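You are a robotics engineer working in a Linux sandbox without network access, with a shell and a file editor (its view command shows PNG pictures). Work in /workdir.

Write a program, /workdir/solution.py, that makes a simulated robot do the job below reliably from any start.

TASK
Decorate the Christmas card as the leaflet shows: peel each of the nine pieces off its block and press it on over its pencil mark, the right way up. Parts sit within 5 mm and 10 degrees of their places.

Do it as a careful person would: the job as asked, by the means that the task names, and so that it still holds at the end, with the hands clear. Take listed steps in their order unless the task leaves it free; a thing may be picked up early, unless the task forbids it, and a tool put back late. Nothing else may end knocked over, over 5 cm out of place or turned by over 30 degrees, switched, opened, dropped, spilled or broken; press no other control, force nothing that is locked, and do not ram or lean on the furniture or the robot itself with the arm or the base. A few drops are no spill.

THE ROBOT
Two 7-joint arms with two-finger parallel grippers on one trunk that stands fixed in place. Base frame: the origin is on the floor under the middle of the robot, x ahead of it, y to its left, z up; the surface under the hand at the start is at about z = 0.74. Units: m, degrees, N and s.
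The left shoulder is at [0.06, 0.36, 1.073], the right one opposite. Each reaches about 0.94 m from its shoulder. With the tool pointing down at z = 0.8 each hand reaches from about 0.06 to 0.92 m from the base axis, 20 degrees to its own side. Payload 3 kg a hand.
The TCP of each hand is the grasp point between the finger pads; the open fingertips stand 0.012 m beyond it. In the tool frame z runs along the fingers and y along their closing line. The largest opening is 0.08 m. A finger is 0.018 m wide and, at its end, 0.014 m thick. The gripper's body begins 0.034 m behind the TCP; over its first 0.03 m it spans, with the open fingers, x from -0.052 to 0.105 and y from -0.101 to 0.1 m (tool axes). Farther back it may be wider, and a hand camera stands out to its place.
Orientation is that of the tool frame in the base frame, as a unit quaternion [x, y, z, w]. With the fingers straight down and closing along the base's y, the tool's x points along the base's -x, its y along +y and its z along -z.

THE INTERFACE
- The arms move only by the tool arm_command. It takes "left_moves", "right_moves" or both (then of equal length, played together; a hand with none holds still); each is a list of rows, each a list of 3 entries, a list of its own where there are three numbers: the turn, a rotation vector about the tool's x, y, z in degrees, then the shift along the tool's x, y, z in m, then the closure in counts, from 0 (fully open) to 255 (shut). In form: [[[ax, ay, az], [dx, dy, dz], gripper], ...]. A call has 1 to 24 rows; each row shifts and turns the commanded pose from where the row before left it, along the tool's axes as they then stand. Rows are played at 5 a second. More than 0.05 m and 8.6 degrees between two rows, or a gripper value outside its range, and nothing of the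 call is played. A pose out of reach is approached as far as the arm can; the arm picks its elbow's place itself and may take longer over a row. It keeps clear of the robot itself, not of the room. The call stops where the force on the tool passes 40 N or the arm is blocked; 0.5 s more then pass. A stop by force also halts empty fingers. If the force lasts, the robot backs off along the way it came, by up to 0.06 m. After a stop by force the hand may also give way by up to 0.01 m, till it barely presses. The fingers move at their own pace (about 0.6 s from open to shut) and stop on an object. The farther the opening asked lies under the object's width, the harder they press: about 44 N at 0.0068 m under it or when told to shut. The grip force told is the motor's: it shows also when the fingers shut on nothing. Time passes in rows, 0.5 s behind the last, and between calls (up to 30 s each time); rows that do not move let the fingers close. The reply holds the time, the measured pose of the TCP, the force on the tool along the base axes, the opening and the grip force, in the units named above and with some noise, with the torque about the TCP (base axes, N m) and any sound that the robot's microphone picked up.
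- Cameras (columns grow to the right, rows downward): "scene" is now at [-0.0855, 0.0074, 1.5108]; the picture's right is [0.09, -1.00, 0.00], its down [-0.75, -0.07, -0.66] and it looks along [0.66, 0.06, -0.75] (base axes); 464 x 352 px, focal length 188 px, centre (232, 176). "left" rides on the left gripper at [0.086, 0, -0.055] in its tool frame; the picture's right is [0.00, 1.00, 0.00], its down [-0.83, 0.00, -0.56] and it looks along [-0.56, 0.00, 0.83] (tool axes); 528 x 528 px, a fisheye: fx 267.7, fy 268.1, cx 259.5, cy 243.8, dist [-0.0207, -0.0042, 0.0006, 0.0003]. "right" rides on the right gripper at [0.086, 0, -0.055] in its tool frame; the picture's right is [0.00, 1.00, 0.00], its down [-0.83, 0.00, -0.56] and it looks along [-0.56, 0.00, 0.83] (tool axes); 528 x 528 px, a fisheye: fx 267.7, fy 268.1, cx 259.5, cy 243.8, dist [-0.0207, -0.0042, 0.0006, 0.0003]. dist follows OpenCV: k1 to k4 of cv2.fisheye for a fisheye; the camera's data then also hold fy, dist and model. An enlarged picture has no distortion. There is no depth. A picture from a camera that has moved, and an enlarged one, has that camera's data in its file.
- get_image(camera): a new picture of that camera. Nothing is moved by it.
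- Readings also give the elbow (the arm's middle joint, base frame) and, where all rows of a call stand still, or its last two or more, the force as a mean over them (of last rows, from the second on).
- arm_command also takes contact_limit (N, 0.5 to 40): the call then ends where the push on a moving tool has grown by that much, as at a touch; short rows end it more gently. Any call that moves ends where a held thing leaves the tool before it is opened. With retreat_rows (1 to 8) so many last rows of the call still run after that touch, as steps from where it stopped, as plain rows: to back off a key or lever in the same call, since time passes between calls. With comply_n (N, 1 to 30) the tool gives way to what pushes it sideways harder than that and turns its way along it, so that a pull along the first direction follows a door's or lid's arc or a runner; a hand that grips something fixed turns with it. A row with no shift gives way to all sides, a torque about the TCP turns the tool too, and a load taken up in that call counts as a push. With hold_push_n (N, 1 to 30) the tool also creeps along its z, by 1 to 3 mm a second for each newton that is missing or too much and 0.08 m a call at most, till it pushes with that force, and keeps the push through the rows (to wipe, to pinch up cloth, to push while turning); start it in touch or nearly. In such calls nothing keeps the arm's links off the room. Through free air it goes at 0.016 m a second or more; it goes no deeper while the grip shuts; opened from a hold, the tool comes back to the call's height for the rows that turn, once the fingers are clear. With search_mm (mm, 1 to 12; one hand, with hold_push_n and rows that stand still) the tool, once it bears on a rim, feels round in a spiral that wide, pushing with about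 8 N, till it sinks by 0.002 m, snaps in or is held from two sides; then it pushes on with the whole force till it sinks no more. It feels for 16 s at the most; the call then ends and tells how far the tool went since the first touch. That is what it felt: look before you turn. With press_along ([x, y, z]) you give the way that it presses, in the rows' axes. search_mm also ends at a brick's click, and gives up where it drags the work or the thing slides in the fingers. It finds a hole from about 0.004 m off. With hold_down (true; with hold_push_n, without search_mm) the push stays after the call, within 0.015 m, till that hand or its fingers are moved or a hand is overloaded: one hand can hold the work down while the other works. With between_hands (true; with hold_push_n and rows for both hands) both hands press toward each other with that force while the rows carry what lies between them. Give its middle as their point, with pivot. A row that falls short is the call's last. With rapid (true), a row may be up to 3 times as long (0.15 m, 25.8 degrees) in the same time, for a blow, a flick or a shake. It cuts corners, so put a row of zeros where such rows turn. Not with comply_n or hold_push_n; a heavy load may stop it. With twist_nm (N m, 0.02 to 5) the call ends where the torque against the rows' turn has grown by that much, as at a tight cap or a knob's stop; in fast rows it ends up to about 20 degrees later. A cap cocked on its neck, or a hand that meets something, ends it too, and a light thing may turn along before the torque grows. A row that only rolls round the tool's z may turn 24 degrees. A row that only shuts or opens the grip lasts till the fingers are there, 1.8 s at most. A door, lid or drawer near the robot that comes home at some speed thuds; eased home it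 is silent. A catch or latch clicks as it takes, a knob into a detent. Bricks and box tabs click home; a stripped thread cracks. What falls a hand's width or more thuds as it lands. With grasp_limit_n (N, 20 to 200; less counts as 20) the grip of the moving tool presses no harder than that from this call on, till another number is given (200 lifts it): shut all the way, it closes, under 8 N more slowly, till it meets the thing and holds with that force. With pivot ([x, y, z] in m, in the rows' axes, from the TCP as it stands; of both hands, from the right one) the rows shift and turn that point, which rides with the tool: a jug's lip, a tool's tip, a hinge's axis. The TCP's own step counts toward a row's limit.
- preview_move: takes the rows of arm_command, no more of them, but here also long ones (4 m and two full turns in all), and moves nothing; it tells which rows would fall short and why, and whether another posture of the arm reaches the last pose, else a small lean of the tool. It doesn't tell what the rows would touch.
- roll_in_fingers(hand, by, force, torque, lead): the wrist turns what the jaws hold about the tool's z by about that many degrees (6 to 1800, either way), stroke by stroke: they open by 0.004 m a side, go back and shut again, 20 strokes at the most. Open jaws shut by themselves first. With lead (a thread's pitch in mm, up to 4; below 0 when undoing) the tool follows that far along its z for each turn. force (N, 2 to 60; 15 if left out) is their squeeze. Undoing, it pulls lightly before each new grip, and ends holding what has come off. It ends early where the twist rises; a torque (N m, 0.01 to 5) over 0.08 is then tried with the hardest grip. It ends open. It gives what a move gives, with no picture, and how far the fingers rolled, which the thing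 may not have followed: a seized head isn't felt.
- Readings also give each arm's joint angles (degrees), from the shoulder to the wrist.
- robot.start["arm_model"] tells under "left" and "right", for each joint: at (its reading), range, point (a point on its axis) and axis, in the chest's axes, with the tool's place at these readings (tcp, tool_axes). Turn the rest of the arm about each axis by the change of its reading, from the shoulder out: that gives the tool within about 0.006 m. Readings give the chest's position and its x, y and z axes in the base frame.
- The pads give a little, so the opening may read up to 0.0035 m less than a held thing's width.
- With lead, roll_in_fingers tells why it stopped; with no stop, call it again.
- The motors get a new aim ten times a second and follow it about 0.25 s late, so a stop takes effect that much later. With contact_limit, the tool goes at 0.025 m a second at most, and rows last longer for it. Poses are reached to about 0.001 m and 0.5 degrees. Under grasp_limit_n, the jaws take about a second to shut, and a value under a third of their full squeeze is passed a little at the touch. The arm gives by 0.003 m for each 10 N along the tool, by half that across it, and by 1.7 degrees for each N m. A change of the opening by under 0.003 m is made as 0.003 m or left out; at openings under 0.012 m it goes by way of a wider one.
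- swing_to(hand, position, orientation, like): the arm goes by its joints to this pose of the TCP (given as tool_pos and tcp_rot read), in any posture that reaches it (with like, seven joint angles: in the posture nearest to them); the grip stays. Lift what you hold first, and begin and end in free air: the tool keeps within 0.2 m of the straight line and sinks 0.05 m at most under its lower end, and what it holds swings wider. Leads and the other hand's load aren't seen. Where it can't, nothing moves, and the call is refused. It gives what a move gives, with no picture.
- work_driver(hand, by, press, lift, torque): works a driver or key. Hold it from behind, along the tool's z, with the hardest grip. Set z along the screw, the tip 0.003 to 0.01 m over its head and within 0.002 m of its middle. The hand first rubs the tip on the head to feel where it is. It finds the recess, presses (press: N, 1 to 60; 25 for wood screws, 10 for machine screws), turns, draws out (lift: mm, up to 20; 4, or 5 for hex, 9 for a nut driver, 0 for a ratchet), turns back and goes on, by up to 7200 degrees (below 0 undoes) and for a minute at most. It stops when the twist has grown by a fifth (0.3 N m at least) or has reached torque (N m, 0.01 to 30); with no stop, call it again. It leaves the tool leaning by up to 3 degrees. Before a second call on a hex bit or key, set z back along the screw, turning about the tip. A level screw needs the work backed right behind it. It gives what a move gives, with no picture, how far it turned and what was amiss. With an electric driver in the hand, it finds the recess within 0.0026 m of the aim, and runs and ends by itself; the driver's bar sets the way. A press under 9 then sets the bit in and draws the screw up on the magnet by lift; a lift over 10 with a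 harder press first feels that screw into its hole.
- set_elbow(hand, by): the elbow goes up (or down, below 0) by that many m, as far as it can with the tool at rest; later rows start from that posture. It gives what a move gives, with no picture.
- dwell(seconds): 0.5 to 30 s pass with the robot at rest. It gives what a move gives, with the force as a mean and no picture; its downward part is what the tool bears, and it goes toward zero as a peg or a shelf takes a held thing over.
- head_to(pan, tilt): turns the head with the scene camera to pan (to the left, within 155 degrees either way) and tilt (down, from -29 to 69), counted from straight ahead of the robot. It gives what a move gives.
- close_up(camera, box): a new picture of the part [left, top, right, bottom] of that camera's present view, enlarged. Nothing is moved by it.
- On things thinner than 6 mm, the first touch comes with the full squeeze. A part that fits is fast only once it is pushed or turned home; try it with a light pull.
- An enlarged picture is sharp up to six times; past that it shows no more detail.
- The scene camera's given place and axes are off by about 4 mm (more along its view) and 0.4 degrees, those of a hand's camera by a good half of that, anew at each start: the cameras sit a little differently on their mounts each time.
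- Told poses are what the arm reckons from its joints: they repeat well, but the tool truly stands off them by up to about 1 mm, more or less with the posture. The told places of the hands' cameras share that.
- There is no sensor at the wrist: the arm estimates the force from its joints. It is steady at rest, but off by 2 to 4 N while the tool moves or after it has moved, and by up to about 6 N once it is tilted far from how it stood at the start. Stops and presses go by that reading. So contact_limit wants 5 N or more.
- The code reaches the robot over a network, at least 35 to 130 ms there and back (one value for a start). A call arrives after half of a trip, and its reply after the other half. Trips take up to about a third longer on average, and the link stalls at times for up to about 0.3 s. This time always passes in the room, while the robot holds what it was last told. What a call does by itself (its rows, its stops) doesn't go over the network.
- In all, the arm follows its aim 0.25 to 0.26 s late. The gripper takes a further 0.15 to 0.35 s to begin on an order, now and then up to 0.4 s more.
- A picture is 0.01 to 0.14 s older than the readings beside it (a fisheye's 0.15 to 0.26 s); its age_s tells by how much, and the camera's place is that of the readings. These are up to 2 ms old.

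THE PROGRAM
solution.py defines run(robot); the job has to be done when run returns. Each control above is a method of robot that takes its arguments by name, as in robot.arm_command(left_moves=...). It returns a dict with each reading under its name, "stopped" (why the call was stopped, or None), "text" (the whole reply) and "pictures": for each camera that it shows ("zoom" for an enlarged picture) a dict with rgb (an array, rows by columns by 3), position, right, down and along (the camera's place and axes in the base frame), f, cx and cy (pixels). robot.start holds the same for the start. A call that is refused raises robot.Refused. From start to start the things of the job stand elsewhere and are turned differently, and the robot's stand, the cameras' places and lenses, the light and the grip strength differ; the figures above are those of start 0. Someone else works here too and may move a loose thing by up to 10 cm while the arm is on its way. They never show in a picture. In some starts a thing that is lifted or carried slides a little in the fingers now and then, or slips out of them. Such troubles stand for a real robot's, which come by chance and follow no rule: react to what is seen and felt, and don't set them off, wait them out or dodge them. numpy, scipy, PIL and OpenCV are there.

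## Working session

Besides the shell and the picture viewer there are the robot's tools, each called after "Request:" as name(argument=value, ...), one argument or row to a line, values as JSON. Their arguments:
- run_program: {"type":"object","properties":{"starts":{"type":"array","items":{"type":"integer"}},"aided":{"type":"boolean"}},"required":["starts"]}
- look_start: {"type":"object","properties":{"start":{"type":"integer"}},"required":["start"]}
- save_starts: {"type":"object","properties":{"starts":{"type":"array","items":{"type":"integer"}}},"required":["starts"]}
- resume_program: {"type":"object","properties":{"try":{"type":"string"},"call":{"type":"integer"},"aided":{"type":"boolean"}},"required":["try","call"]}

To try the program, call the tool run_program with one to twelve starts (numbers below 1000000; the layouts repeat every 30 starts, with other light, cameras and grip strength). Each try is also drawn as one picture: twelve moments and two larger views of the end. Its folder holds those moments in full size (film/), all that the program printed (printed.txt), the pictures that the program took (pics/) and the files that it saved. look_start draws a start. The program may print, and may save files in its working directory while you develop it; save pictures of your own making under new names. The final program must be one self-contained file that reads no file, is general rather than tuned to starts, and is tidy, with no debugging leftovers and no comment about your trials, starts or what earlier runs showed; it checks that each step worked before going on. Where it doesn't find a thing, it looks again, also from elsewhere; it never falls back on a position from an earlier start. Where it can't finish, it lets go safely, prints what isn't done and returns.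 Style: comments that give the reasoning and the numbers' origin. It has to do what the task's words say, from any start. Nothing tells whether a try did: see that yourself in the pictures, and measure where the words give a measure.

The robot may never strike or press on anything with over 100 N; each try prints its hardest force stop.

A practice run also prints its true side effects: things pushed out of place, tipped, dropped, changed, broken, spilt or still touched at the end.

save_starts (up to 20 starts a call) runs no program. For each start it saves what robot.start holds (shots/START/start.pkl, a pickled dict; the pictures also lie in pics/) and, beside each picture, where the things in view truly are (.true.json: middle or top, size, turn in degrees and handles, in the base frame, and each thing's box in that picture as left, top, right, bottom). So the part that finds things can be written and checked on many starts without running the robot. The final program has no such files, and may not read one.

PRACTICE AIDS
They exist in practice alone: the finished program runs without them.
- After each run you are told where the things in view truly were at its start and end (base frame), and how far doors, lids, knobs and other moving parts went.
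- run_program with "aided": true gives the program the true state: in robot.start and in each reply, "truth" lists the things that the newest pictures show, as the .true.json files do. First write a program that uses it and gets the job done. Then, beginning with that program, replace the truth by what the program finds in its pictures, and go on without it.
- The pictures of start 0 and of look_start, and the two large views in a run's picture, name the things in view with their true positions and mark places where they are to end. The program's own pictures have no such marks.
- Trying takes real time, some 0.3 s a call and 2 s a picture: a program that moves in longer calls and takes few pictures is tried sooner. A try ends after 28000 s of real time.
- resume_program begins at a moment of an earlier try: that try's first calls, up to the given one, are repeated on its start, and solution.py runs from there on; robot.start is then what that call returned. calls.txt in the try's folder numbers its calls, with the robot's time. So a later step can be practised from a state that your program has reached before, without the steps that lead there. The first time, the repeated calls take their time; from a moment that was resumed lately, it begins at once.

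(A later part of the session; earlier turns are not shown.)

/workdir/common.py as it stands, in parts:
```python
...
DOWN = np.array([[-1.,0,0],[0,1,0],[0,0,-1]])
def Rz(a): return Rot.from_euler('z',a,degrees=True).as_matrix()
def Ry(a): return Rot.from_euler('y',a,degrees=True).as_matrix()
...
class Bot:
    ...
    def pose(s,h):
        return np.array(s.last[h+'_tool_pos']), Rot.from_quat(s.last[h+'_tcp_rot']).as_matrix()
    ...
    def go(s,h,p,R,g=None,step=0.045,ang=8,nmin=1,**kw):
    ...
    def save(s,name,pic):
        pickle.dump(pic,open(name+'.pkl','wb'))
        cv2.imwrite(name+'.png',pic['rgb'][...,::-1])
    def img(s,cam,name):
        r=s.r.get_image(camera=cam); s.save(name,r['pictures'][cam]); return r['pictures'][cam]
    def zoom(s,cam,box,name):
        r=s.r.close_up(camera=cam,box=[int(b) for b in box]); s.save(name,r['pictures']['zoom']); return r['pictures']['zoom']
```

```bash
cd /workdir; ls -R runs/004_start0; cat runs/004_start0/calls.txt
```

```text
runs/004_start0:
board_scene.pkl
board_scene.png
calls.txt
card.pkl
card.png
film
film.png
leaf_left.pkl
leaf_left.png
leaf_left_z.pkl
leaf_left_z.png
leaf_scene.pkl
leaf_scene.png
lp.pkl
lp.png
pics
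printed.txt
rp.pkl
rp.png
solution.py

runs/004_start0/film:
00_0s.png
01_0s.png
02_0s.png
03_6s.png
04_6s.png
05_6s.png
06_6s.png
07_6s.png
08_6s.png
09_8s.png
10_8s.png
11_8s.png

runs/004_start0/pics:
000_left.json
000_left.png
000_right.json
000_right.png
000_scene.json
000_scene.png
001_zoom.json
001_zoom.png
002_zoom.json
002_zoom.png
004_left.json
004_left.png
005_zoom.json
005_zoom.png
007_left.json
007_left.png
010_left.json
010_left.png
012_right.json
012_right.png
1 0.1 s close_up
2 0.2 s close_up
3 2.1 s arm_command
4 2.2 s get_image
5 2.4 s close_up
6 4.2 s arm_command
7 4.4 s get_image
8 6.0 s arm_command
9 6.2 s get_image
10 7.8 s arm_command
11 8.0 s get_image
```

View /workdir/runs/004_start0/leaf_scene.png

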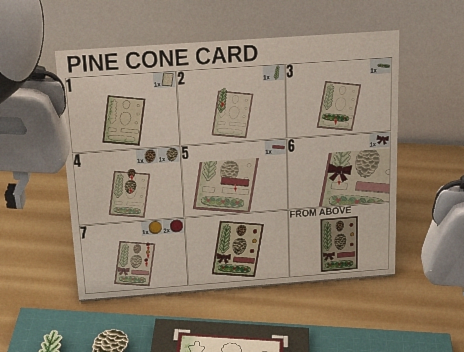

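View /workdir/runs/004_start0/leaf_left_z.png

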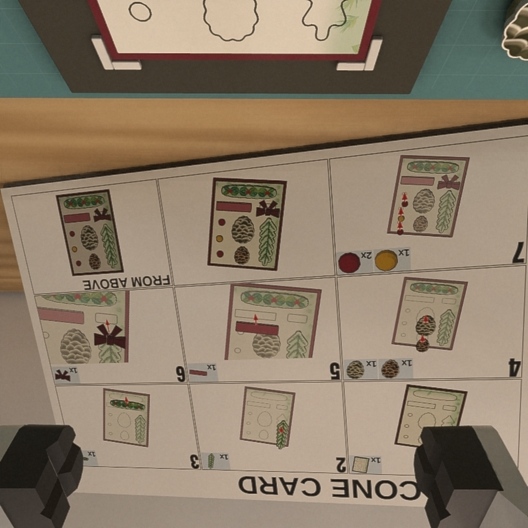

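View /workdir/runs/004_start0/card.png

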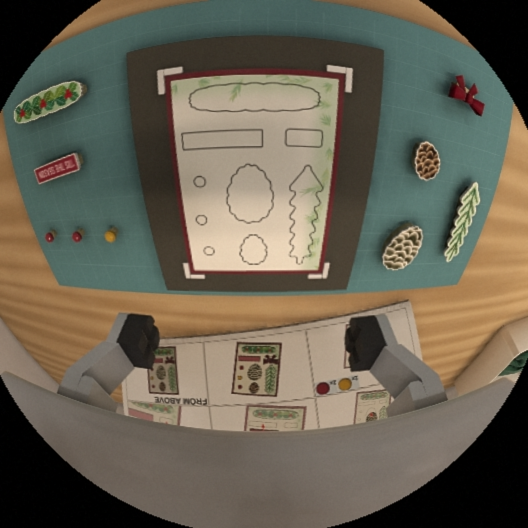

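View /workdir/runs/004_start0/film.png

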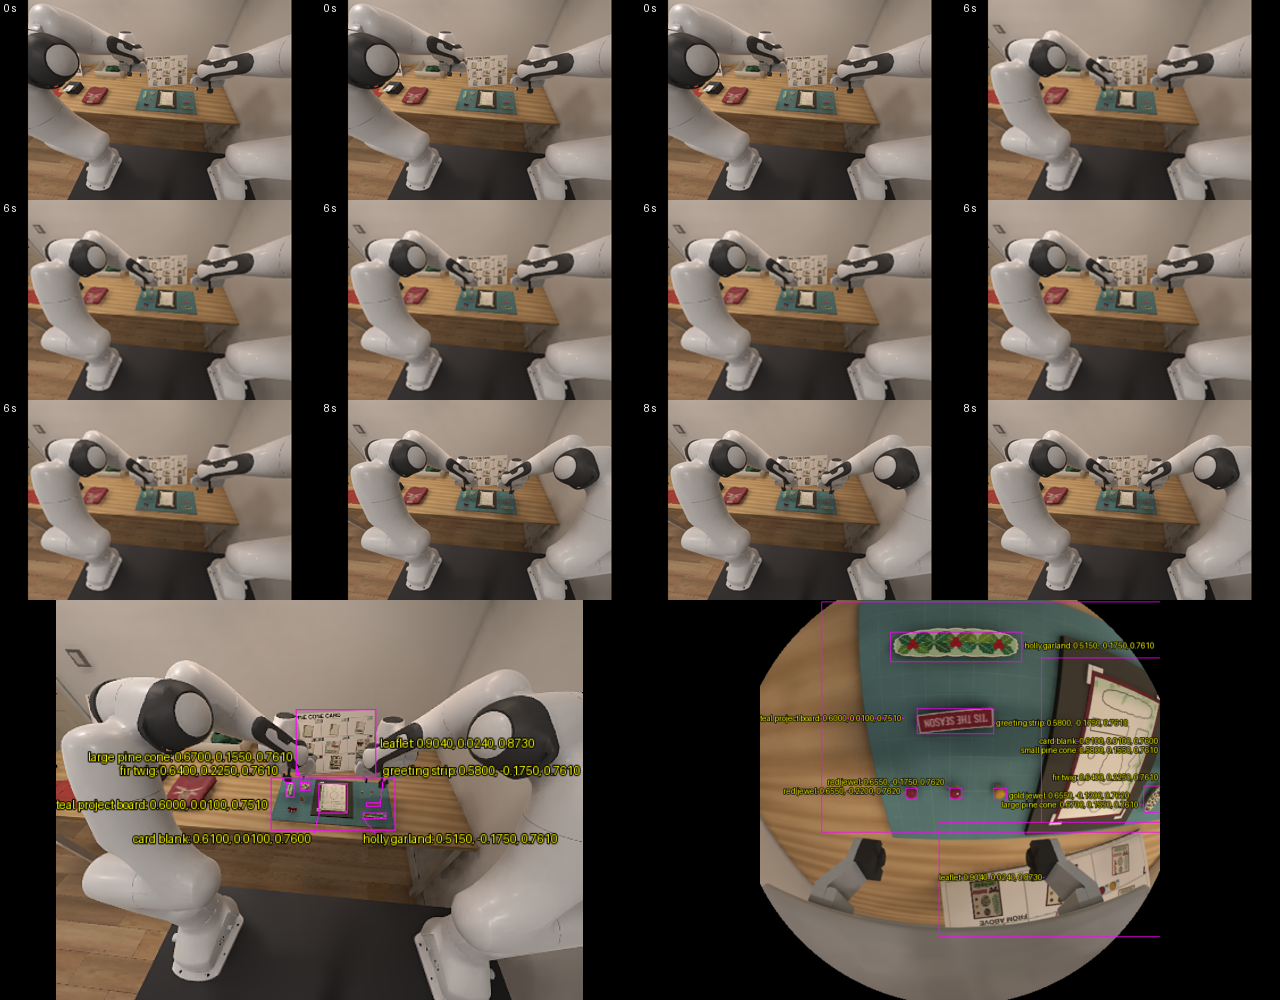

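```bash
cd /workdir; cat >> common.py <<'E'
def project(pic,P):
    P=np.asarray(P,float); d=P-pic['position']
    x=d@pic['right'];y=d@pic['down'];z=d@pic['along']
    if pic.get('model')=='fisheye':
        r=np.hypot(x,y)+1e-12; th=np.arctan2(r,z); k=pic['dist']
        td=th*(1+k[0]*th**2+k[1]*th**4+k[2]*th**6+k[3]*th**8)
        return np.stack([pic['cx']+pic['f']*td*x/r,pic['cy']+pic['fy']*td*y/r],-1)
    return np.stack([pic['cx']+pic['f']*x/z,pic['cy']+pic.get('fy',pic['f'])*y/z],-1)
def zoom_at(b,cam,pic,P,half,name):
    u,v=project(pic,P)
    return b.zoom(cam,[max(0,u-half),max(0,v-half),min(528,u+half),min(528,v+half)],name)
E
cat > body.py <<'E'
def run(robot):
    b=Bot(robot)
    b.go('left',[0.66,0.05,0.95],Ry(-40)@DOWN)
    p=b.img('left','leaf_left')
    c=np.array([0.904,0.024,0.873]); 
    u=Rz(12)@np.array([0,-1.,0]); n=Rz(12)@np.array([1.,0,0])
    for i,(dz,dx) in enumerate([(0.06,0.0),(-0.01,-0.03),(-0.085,-0.065)]):
        for j,du in enumerate([-0.135,0,0.135]):
            zoom_at(b,'left',p,c+u*du+n*dx+[0,0,dz],62,f'panel{i}{j}')
    b.go('left',[0.60,0.19,0.87],DOWN)
    b.go('left',[0.53,0.19,0.82],Ry(-25)@DOWN)
    p=b.img('left','side_l')
    for nm,P in dict(twig=[0.64,0.225,0.76],lc=[0.67,0.155,0.76],sc=[0.58,0.155,0.76],bow=[0.51,0.19,0.76]).items():
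        zoom_at(b,'left',p,P,60,'side_'+nm)
    b.go('left',[0.53,0.25,0.92],DOWN)
    b.go('right',[0.53,-0.175,0.82],Ry(-25)@DOWN)
    p=b.img('right','side_r')
    for nm,P in dict(gar=[0.515,-0.175,0.76],strip=[0.58,-0.175,0.76],jew=[0.655,-0.175,0.76]).items():
        zoom_at(b,'right',p,P,90,'side_'+nm)
E
cat common.py body.py > solution.py
```

```text
(no output)
```

Request:
run_program(
  starts=[0],
)

```text
start 0: the program ran to its end; ended at 14 s after 24 calls; force stops 0; side effects: none; picture: runs/005_start0/film.png
truly, at the start (base frame, m): fir twig middle [0.64, 0.225, 0.761], turned -90.0 degrees; holly garland middle [0.515, -0.175, 0.761], turned -90.0 degrees; large pine cone middle [0.67, 0.155, 0.761], turned -110.0 degrees; small pine cone middle [0.58, 0.155, 0.761], turned -65.0 degrees; greeting strip middle [0.58, -0.175, 0.761], turned -84.0 degrees; wired ribbon bow middle [0.51, 0.19, 0.764], turned -100.0 degrees; red jewel middle [0.655, -0.175, 0.762], turned -90.0 degrees; gold jewel middle [0.655, -0.13, 0.762], turned -90.0 degrees; red jewel middle [0.655, -0.22, 0.762], turned -90.0 degrees; card blank middle [0.61, 0.01, 0.76], turned -90.0 degrees; teal project board middle [0.6, 0.01, 0.751], turned -90.0 degrees; leaflet middle [0.904, 0.024, 0.873], turned -78.0 degrees
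truly, at the end (base frame, m): fir twig middle [0.64, 0.225, 0.761], turned -90.0 degrees; holly garland middle [0.515, -0.175, 0.761], turned -90.0 degrees; large pine cone middle [0.67, 0.155, 0.761], turned -110.0 degrees; small pine cone middle [0.58, 0.155, 0.761], turned -65.0 degrees; greeting strip middle [0.58, -0.175, 0.761], turned -84.0 degrees; wired ribbon bow middle [0.51, 0.19, 0.764], turned -100.0 degrees; red jewel middle [0.655, -0.175, 0.762], turned -90.0 degrees; gold jewel middle [0.655, -0.13, 0.762], turned -90.0 degrees; red jewel middle [0.655, -0.22, 0.762], turned -90.0 degrees; card blank middle [0.61, 0.01, 0.76], turned -90.0 degrees; teal project board middle [0.6, 0.01, 0.751], turned -90.0 degrees; leaflet middle [0.904, 0.024, 0.873], turned -78.0 degrees
left go [0.66 0.05 0.95] -> [0.66   0.0504 0.9497] rot err [ 0.07  0.01 -0.15] F [0.3, 0.5, 1.6] w 0.0801 0.0 None []
left go [0.6  0.19 0.87] -> [0.6005 0.1887 0.8706] rot err [-0.34  0.11  0.11] F [-0.2, -0.2, -0.6] w 0.0801 0.0 None []
left go [0.53 0.19 0.82] -> [0.5301 0.1912 0.8198] rot err [ 0.17 -0.18 -0.27] F [-1.9, -1.1, 1.7] w 0.0801 0.1 None []
left go [0.53 0.25 0.92] -> [0.5295 0.2499 0.92  ] rot err [-0.11 -0.11  0.46] F [-1.5, -1.3, 0.0] w 0.0801 0.1 None []
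right go [ 0.53  -0.175  0.82 ] -> [ 0.5294 -0.1741  0.8202] rot err [ 0.09 -0.07 -0.14] F [-2.4, 0.7, 1.6] w 0.0801 0.1 None []
```

```bash
cd /workdir; mkdir -p v; python3 -c "
import cv2,numpy as np
d='runs/005_start0/'
rows=[np.hstack([cv2.resize(cv2.imread(d+f'panel{i}{j}.png'),(528,528))[::-1,::-1] for j in range(3)]) for i in range(3)]
cv2.imwrite('v/panels.png',np.vstack(rows))
ims=[cv2.resize(cv2.imread(d+f'side_{n}.png'),(480,480))[::-1,::-1] for n in ['twig','lc','sc','bow','gar','strip','jew','r']]
cv2.imwrite('v/sides.png',np.vstack([np.hstack(ims[:4]),np.hstack(ims[4:])]))
"
```

```text
(no output)
```

View /workdir/v/panels.png

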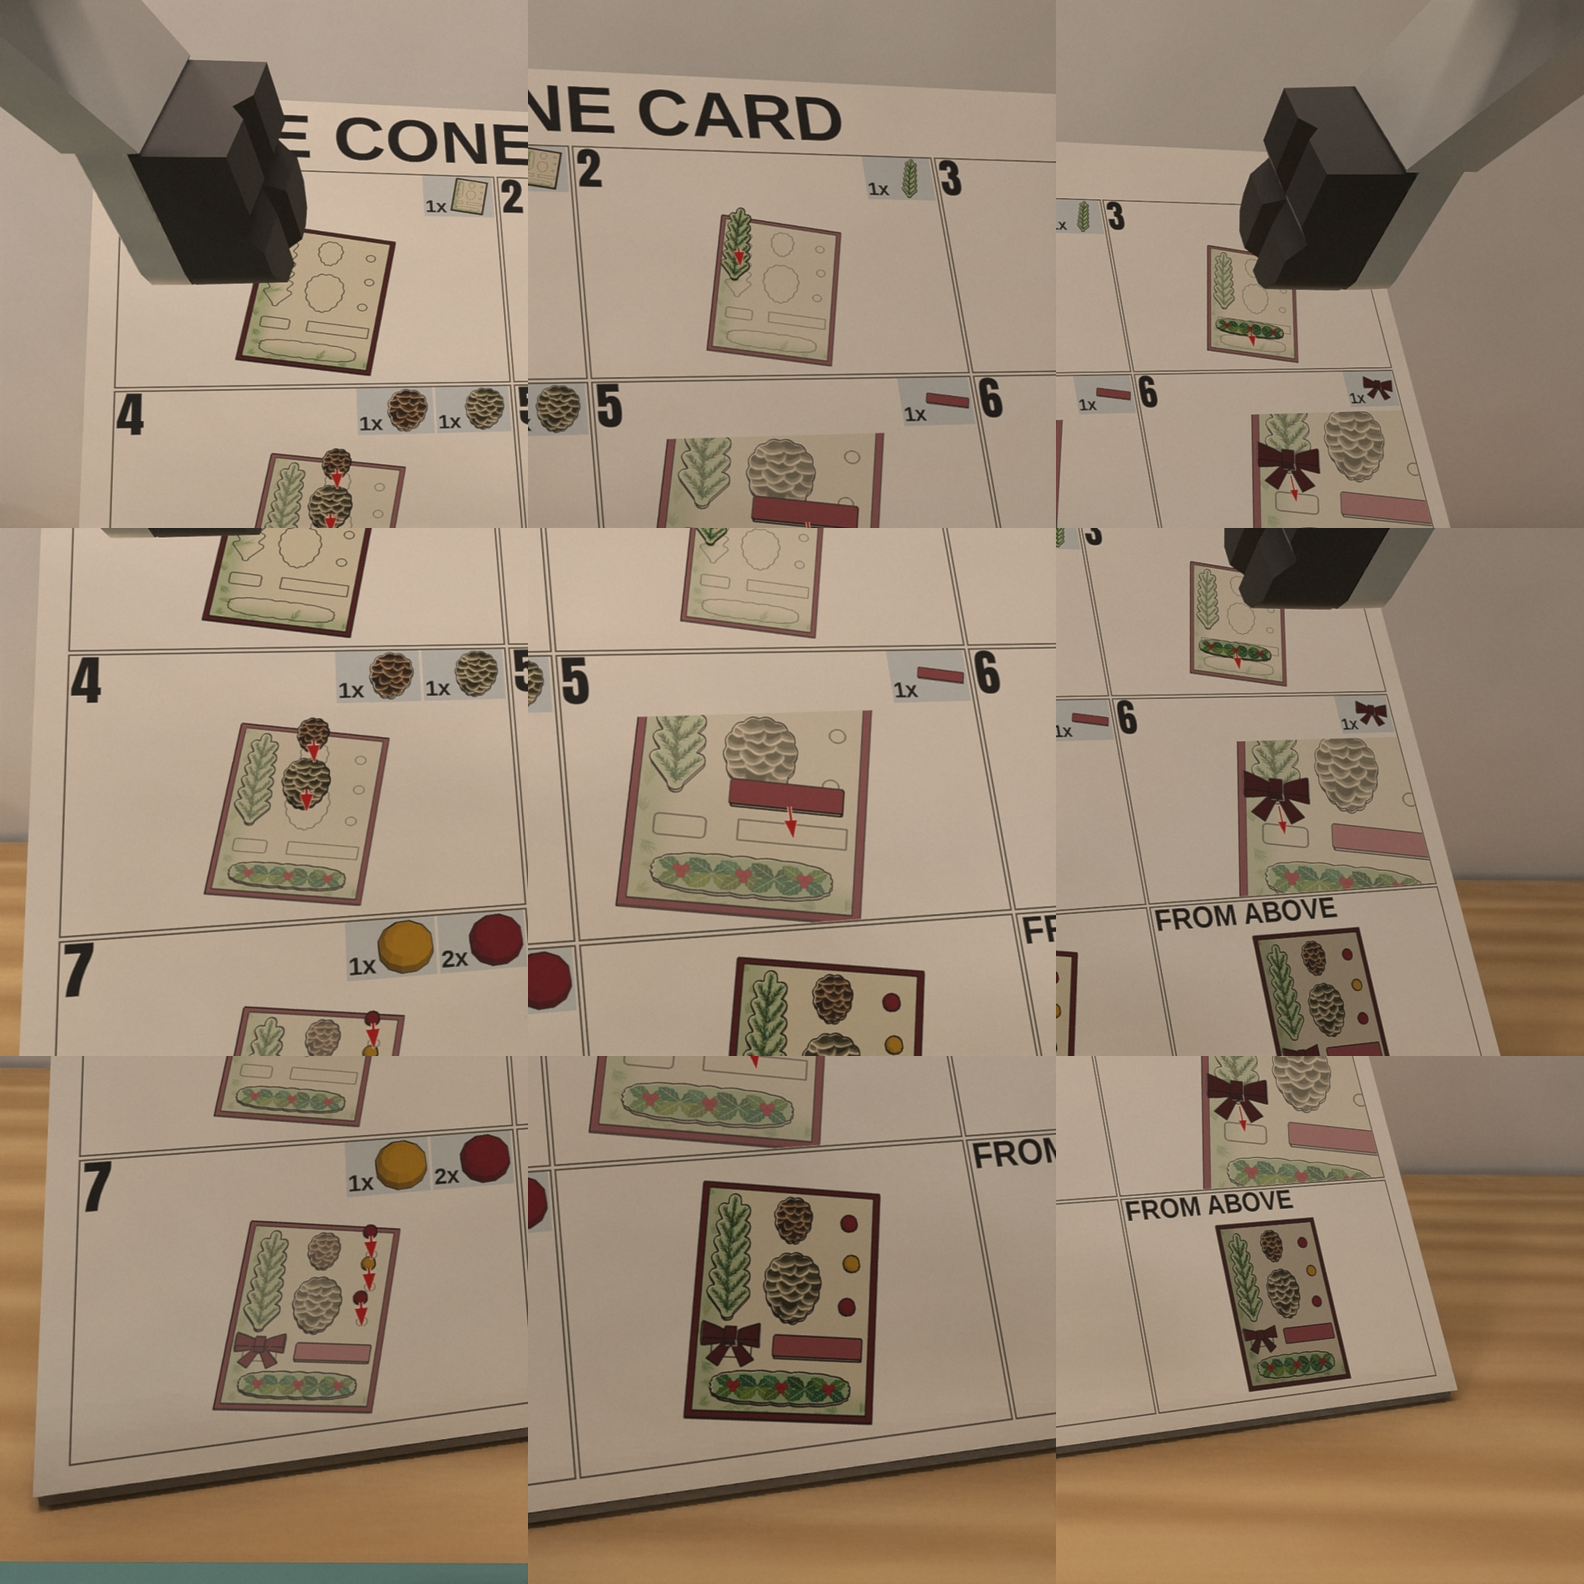

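View /workdir/v/sides.png

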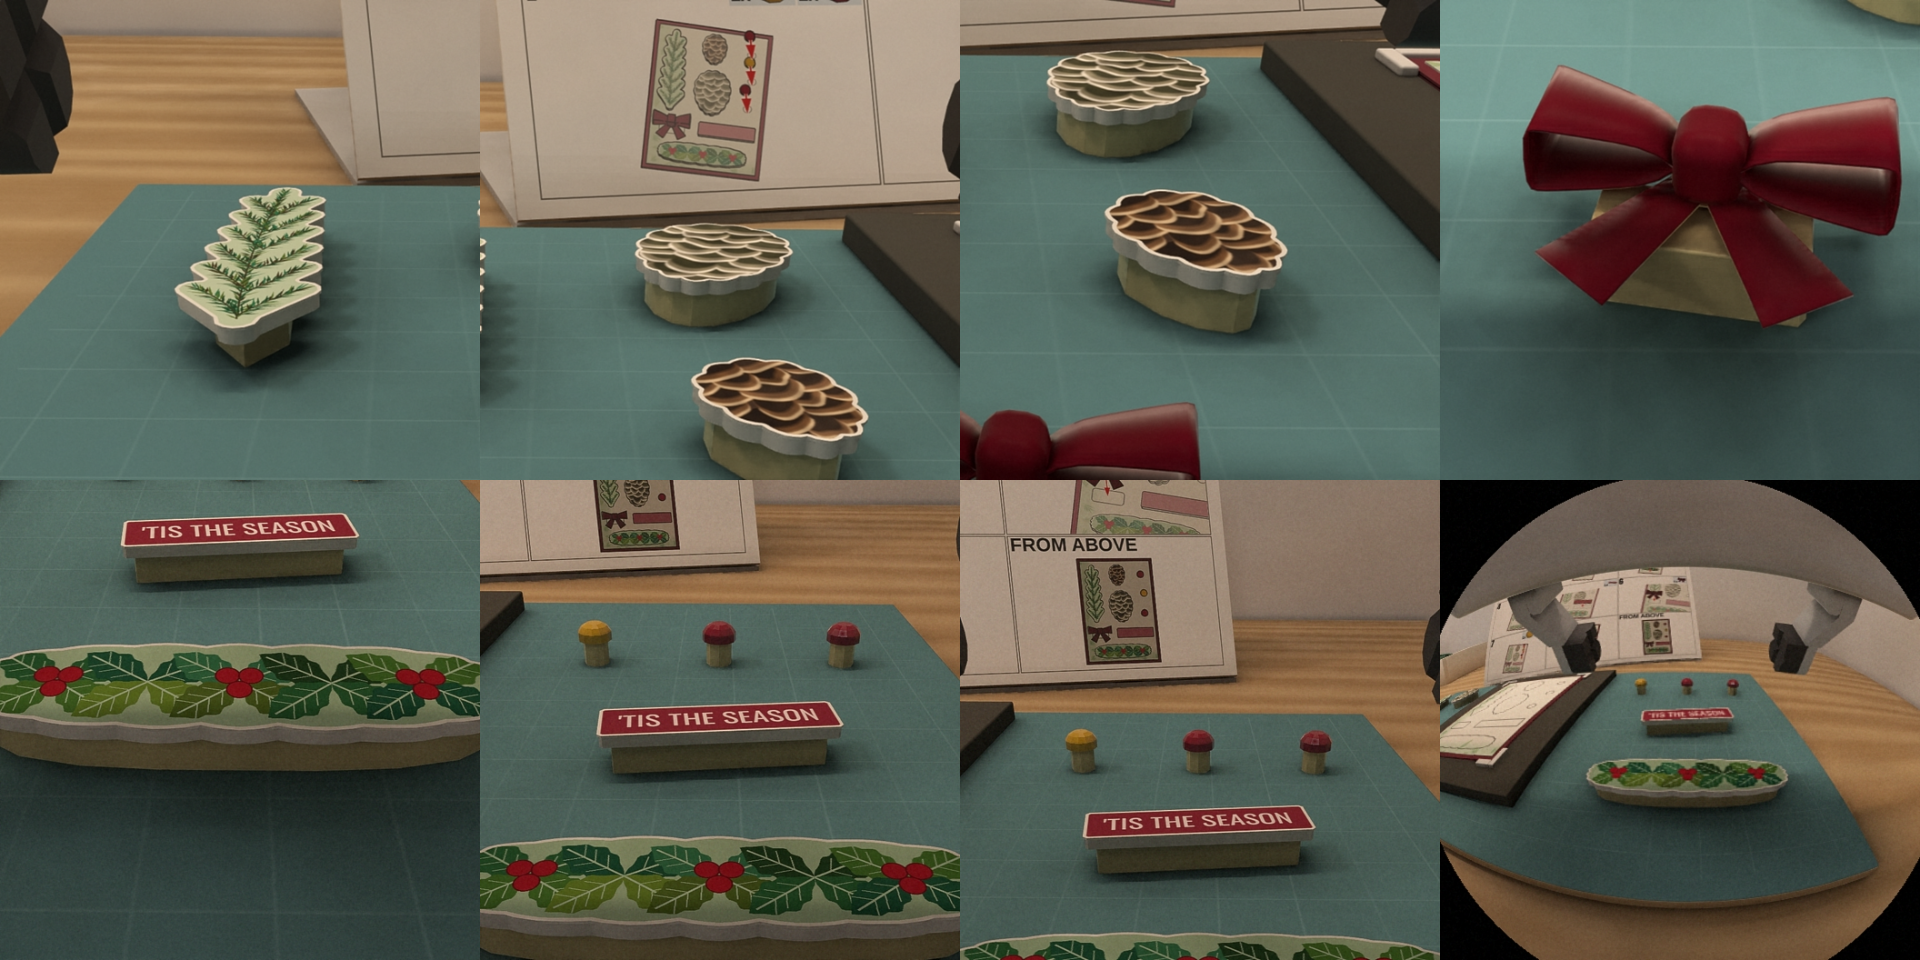

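```bash
cd /workdir; cat >> common.py <<'E'
def ortho(pic,c,z,hx,hy,res,yaw=0):
    """top view: up = +x, left = +y"""
    nr=int(round(2*hx/res)); nc=int(round(2*hy/res))
    X=hx-(np.arange(nr)+.5)*res; Y=hy-(np.arange(nc)+.5)*res
    X,Y=np.meshgrid(X,Y,indexing='ij')
    P=np.stack([X,Y,np.zeros_like(X)],-1)@Rz(yaw).T+[c[0],c[1],z]
    uv=project(pic,P).astype(np.float32)
    return cv2.remap(pic['rgb'],uv[...,0],uv[...,1],cv2.INTER_CUBIC)
E
cat > body.py <<'E'
def look(b,h,P,half,name,d=0.2):
    # camera straight above P
    R=Ry(34.2)@DOWN
    cam=np.array([P[0],P[1],P[2]+d])
    b.go(h,cam-R@np.array([0.086,0,-0.055]),R)
    p=b.img(h,name+'_f')
    return zoom_at(b,h,p,P,half,name)
def run(robot):
    b=Bot(robot)
    look(b,'left',[0.61,0.01,0.761],125,'card',0.22)
    for nm,P,hf in [('sc',[0.58,0.155,0.763],50),('lc',[0.67,0.155,0.763],50),('twig',[0.64,0.225,0.763],80),('bow',[0.51,0.19,0.763],50)]:
        look(b,'left',P,hf,nm)
    b.go('left',[0.53,0.25,0.92],DOWN,g=255,nmin=6)
    p=b.img('left','closed')
    zoom_at(b,'left',p,b.pose('left')[0],70,'closed_z')
    b.go('left',[0.53,0.25,0.92],DOWN,g=160,nmin=6)
    zoom_at(b,'left',p,b.pose('left')[0],90,'half_z')
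    for nm,P,hf in [('gar',[0.515,-0.175,0.763],80),('strip',[0.58,-0.175,0.763],60),('jew',[0.655,-0.175,0.763],80)]:
        look(b,'right',P,hf,nm)
    # the right camera looks at the left fingers
    b.go('right',[0.5,-0.175,0.95],DOWN)
    b.go('left',[0.55,0.1,0.88],Rz(90)@DOWN)
    b.go('right',[0.53,-0.1,0.87],Rz(90)@Ry(-45)@DOWN)
    p=b.img('right','fing')
    zoom_at(b,'right',p,b.pose('left')[0],45,'fing_z')
    b.go('left',[0.55,0.1,0.88],DOWN)
    zoom_at(b,'right',p,b.pose('left')[0],45,'fing_z2')
E
cat common.py body.py > solution.py
```

```text
(no output)
```

Request:
run_program(
  starts=[0],
)

```text
start 0: the program ran to its end; ended at 32 s after 36 calls; force stops 0; side effects: none; picture: runs/006_start0/film.png
truly, at the start (base frame, m): fir twig middle [0.64, 0.225, 0.761], turned -90.0 degrees; holly garland middle [0.515, -0.175, 0.761], turned -90.0 degrees; large pine cone middle [0.67, 0.155, 0.761], turned -110.0 degrees; small pine cone middle [0.58, 0.155, 0.761], turned -65.0 degrees; greeting strip middle [0.58, -0.175, 0.761], turned -84.0 degrees; wired ribbon bow middle [0.51, 0.19, 0.764], turned -100.0 degrees; red jewel middle [0.655, -0.175, 0.762], turned -90.0 degrees; gold jewel middle [0.655, -0.13, 0.762], turned -90.0 degrees; red jewel middle [0.655, -0.22, 0.762], turned -90.0 degrees; card blank middle [0.61, 0.01, 0.76], turned -90.0 degrees; teal project board middle [0.6, 0.01, 0.751], turned -90.0 degrees; leaflet middle [0.904, 0.024, 0.873], turned -78.0 degrees
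truly, at the end (base frame, m): fir twig middle [0.64, 0.225, 0.761], turned -90.0 degrees; holly garland middle [0.515, -0.175, 0.761], turned -90.0 degrees; large pine cone middle [0.67, 0.155, 0.761], turned -110.0 degrees; small pine cone middle [0.58, 0.155, 0.761], turned -65.0 degrees; greeting strip middle [0.58, -0.175, 0.761], turned -84.0 degrees; wired ribbon bow middle [0.51, 0.19, 0.764], turned -100.0 degrees; red jewel middle [0.655, -0.175, 0.762], turned -90.0 degrees; gold jewel middle [0.655, -0.13, 0.762], turned -90.0 degrees; red jewel middle [0.655, -0.22, 0.762], turned -90.0 degrees; card blank middle [0.61, 0.01, 0.76], turned -90.0 degrees; teal project board middle [0.6, 0.01, 0.751], turned -90.0 degrees; leaflet middle [0.904, 0.024, 0.873], turned -78.0 degrees
left go [0.6502 0.01   0.8872] -> [0.6506 0.0098 0.8878] rot err [-0.07 -0.23  0.22] F [-1.0, 1.0, 0.5] w 0.0801 0.0 None []
left go [0.6202 0.155  0.8692] -> [0.6188 0.1546 0.8694] rot err [ 0.4   0.1  -0.12] F [0.0, 0.0, -0.1] w 0.0801 0.0 None []
left go [0.7102 0.155  0.8692] -> [0.7094 0.1547 0.8691] rot err [-0.51 -0.12  0.08] F [-1.7, 0.0, -0.3] w 0.0801 0.0 None []
left go [0.6802 0.225  0.8692] -> [0.6825 0.2253 0.8693] rot err [ 0.25  0.46 -0.04] F [-1.0, -0.6, 1.6] w 0.0801 0.1 None []
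left go [0.5502 0.19   0.8692] -> [0.5491 0.1896 0.868 ] rot err [ 0.32 -0.01 -0.26] F [0.2, -1.0, -0.5] w 0.0801 0.0 None []
left go [0.53 0.25 0.92] -> [0.5303 0.2504 0.9204] rot err [0.   0.   0.11] F [-0.6, -0.8, 1.0] w 0.0 30.6 None []
left go [0.53 0.25 0.92] -> [0.5304 0.2506 0.9197] rot err [0.   0.   0.11] F [-0.8, -0.9, 1.7] w 0.0299 0.0 None []
right go [ 0.5552 -0.175   0.8692] -> [ 0.5551 -0.1749  0.8688] rot err [ 0.36  0.1  -0.01] F [0.1, 1.7, -0.3] w 0.0801 0.0 None []
right go [ 0.6202 -0.175   0.8692] -> [ 0.6202 -0.1757  0.8698] rot err [-0.15 -0.12 -0.29] F [-1.4, 0.7, -0.4] w 0.0801 0.0 None []
right go [ 0.6952 -0.175   0.8692] -> [ 0.6954 -0.1751  0.8691] rot err [-0.51 -0.12  0.08] F [-0.5, 0.3, -0.3] w 0.0801 0.1 None []
right go [ 0.5   -0.175  0.95 ] -> [ 0.5001 -0.175   0.9499] rot err [ 0.34 -0.34 -0.23] F [-1.1, 1.5, 0.8] w 0.0801 0.2 None []
left go [0.55 0.1  0.88] -> [0.5499 0.0997 0.8802] rot err [ 0.24 -0.41 -0.  ] F [-1.4, -1.1, 1.4] w 0.0299 0.0 None []
right go [ 0.53 -0.1   0.87] -> [ 0.5299 -0.0994  0.8709] rot err [ 0.29 -0.15  0.06] F [1.2, -0.3, 1.6] w 0.0801 0.0 None []
left go [0.55 0.1  0.88] -> [0.55   0.1005 0.8796] rot err [ 0.   -0.23  0.11] F [-1.5, 0.4, -0.3] w 0.0299 0.0 None []
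```

```bash
cd /workdir; python3 -c "
from common import *
d='runs/006_start0/'
L=lambda n:pickle.load(open(d+n+'.pkl','rb'))
o=ortho(L('card'),[0.61,0.01],0.761,0.11,0.085,0.0002).copy()
for i in range(-10,11):
    cv2.line(o,(0,550-i*50),(15,550-i*50),(0,0,255),1); cv2.putText(o,str(i*10),(18,554-i*50),0,0.4,(255,255,0))
for i in range(-8,9):
    cv2.line(o,(425-i*50,0),(425-i*50,15),(0,0,255),1); cv2.putText(o,str(i*10),(415-i*50,28),0,0.4,(255,255,0))
T=[('twig',[0.64,0.225],-90,0.763),('lc',[0.67,0.155],-110,0.763),('sc',[0.58,0.155],-65,0.763),('bow',[0.51,0.19],-100,0.766),('gar',[0.515,-0.175],0,0.763),('strip',[0.58,-0.175],6,0.763)]
ims=[]
for n,c,y,z in T:
    a=ortho(L(n),c,z,0.055,0.03,0.0002,y+90).copy()
    cv2.drawMarker(a,(150,275),(0,0,255),0,20)
    ims.append(a)
cv2.imwrite('v/ortho.png',np.hstack([o,np.vstack([np.hstack(ims[:3]),np.hstack(ims[3:])])])[...,::-1])
ims=[cv2.resize(cv2.imread(d+f'{n}.png'),(480,480))[::-1,::-1] for n in ['closed','closed_z','half_z','jew','fing_z','fing_z2']]
cv2.imwrite('v/fing.png',np.vstack([np.hstack(ims[:3]),np.hstack(ims[3:])]))
"
```

```text
(no output)
```

View /workdir/v/ortho.png

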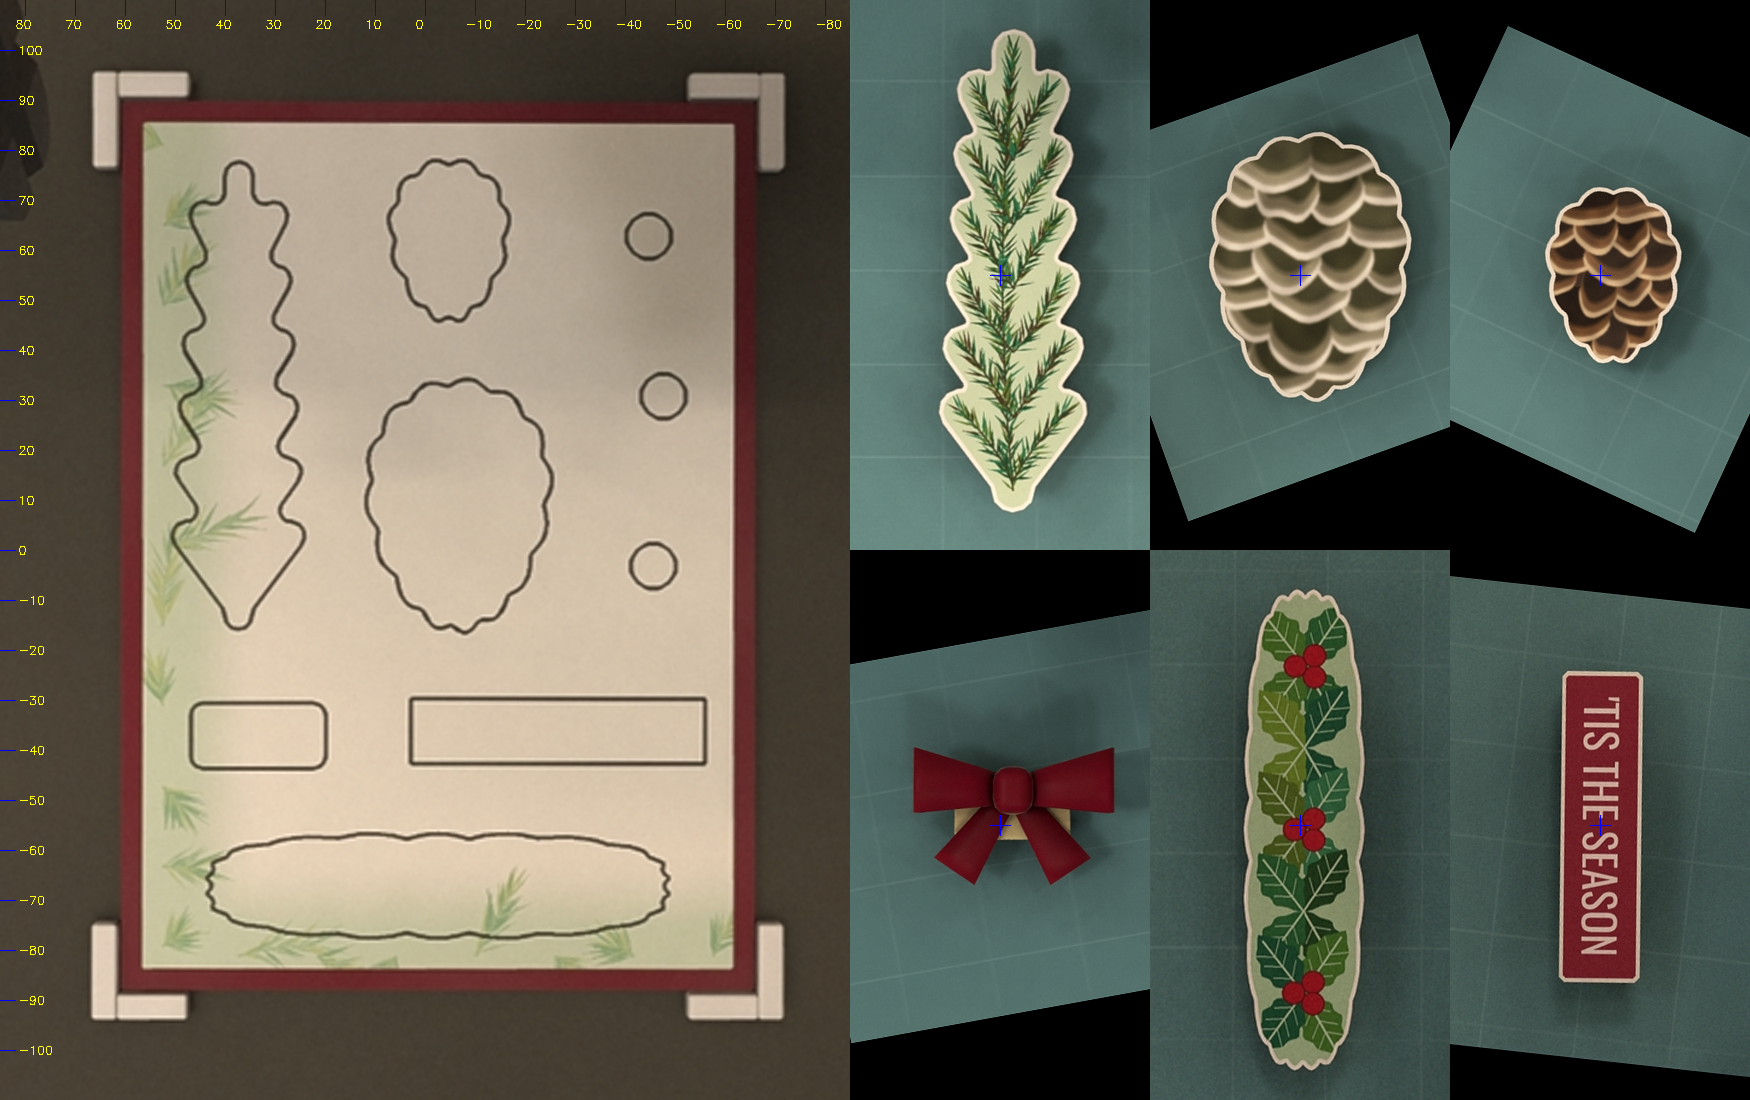

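View /workdir/v/fing.png

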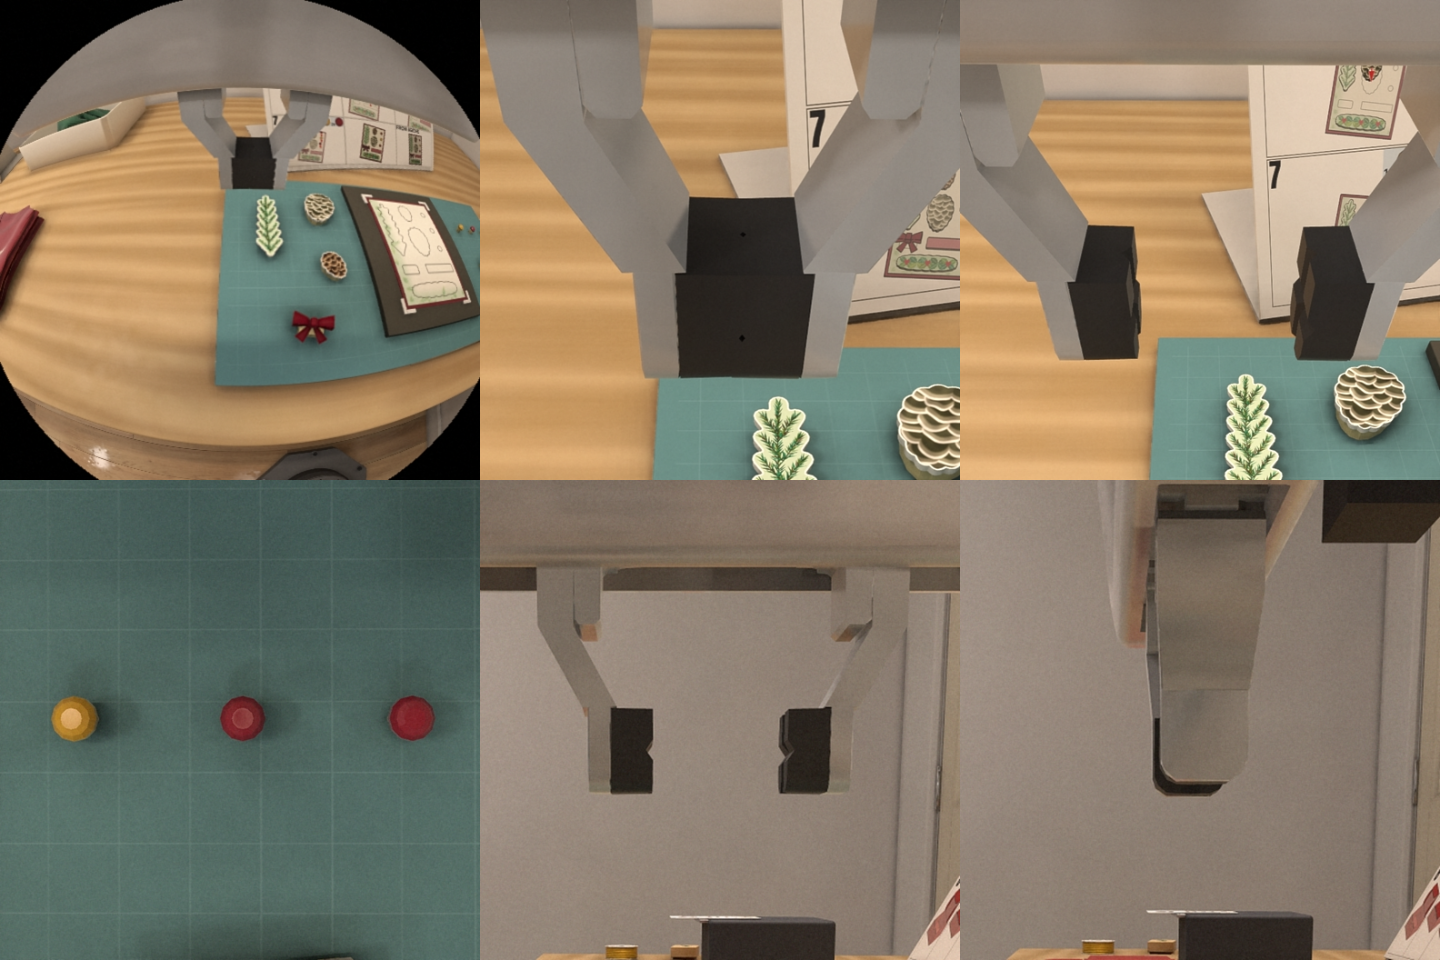

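```bash
cd /workdir; cat > body.py <<'E'
def show(b,h,tag):
    r=b.last
    print(f"{tag:14s} t={r['clock']:.1f}",r[h+'_tool_pos'],r[h+'_tcp_rot'],'F',r[h+'_force'],'T',r[h+'_ft_torque'],'w',r[h+'_grip_width'],r[h+'_finger_force'],r['stopped'],[l for l in r['text'].split('\n') if not l.startswith(('clock','left_','right_','chest','head'))])
def cmd(b,h,rows,tag,**kw):
    b.last=b.r.arm_command(**{h+'_moves':rows},**kw); show(b,h,tag)
def truth(b,h,name,tag):
    r=b.r.get_image(camera=h); b.save(tag,r['pictures'][h])
    print('   truth',[(t['name'],t['centre'],t['yaw'],t['tilt'],t['foot_top_z']) for t in r['truth'] if t['name']==name])
    return r['pictures'][h]
def cnt(w): return int(round(255*(1-w/0.08)))
def run(robot):
    b=Bot(robot); h='left'; Z=[0,0,0]
    b.go(h,[0.55,0.24,0.80],DOWN,g=cnt(0.04))
    g=cnt(0.04)
    for i in range(3): cmd(b,h,[[Z,Z,g]]*2,'still')
    b.go(h,[0.55,0.24,0.765],DOWN)
    cmd(b,h,[[Z,[0,0,0.001],g]]*12,'touch',contact_limit=5)
    for i in range(2): cmd(b,h,[[Z,Z,g]]*2,'still')
    for i in range(3): cmd(b,h,[[Z,[0,0,0.001],g],[Z,Z,g],[Z,Z,g]],'push1')
    for i in range(6): cmd(b,h,[[Z,[0,0,-0.001],g],[Z,Z,g],[Z,Z,g]],'up1')
    b.go(h,[0.55,0.24,0.80],DOWN)
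    b.go(h,[0.635,0.225,0.80],DOWN)
    b.go(h,[0.635,0.225,0.78],DOWN)
    b.go(h,[0.635,0.225,0.772],DOWN)
    p=truth(b,h,'fir twig','a0')
    zoom_at(b,h,p,b.pose(h)[0],100,'a0z')
    cmd(b,h,[[Z,Z,255]]*3,'grip',grasp_limit_n=20)
    cmd(b,h,[[Z,Z,255]]*3,'still')
    p=truth(b,h,'fir twig','a1')
    zoom_at(b,h,p,b.pose(h)[0],100,'a1z')
    for i in range(8): cmd(b,h,[[Z,[0,0,-0.0007],255],[Z,Z,255],[Z,Z,255]],'up')
    p=truth(b,h,'fir twig','a2')
    b.g[h]=255
    b.go(h,[0.635,0.225,0.79],DOWN)
    b.go(h,[0.635,0.05,0.79],DOWN)
    b.go(h,[0.635,0.05,0.778],DOWN)
    p=truth(b,h,'fir twig','a3')
    cmd(b,h,[[Z,[0,0,0.001],255]]*12,'touch',contact_limit=5)
    p=truth(b,h,'fir twig','a4')
    for i in range(3): cmd(b,h,[[Z,[0,0,0.001],255],[Z,Z,255],[Z,Z,255]],'push1')
    p=truth(b,h,'fir twig','a5')
    for i in range(3): cmd(b,h,[[Z,[0,0,-0.001],255],[Z,Z,255],[Z,Z,255]],'up1')
    cmd(b,h,[[Z,Z,cnt(0.034)]]*3,'open')
    b.g[h]=cnt(0.034)
    b.go(h,[0.635,0.05,0.82],DOWN)
    p=truth(b,h,'fir twig','a6')
E
cat common.py body.py > solution.py
```

```text
(no output)
```

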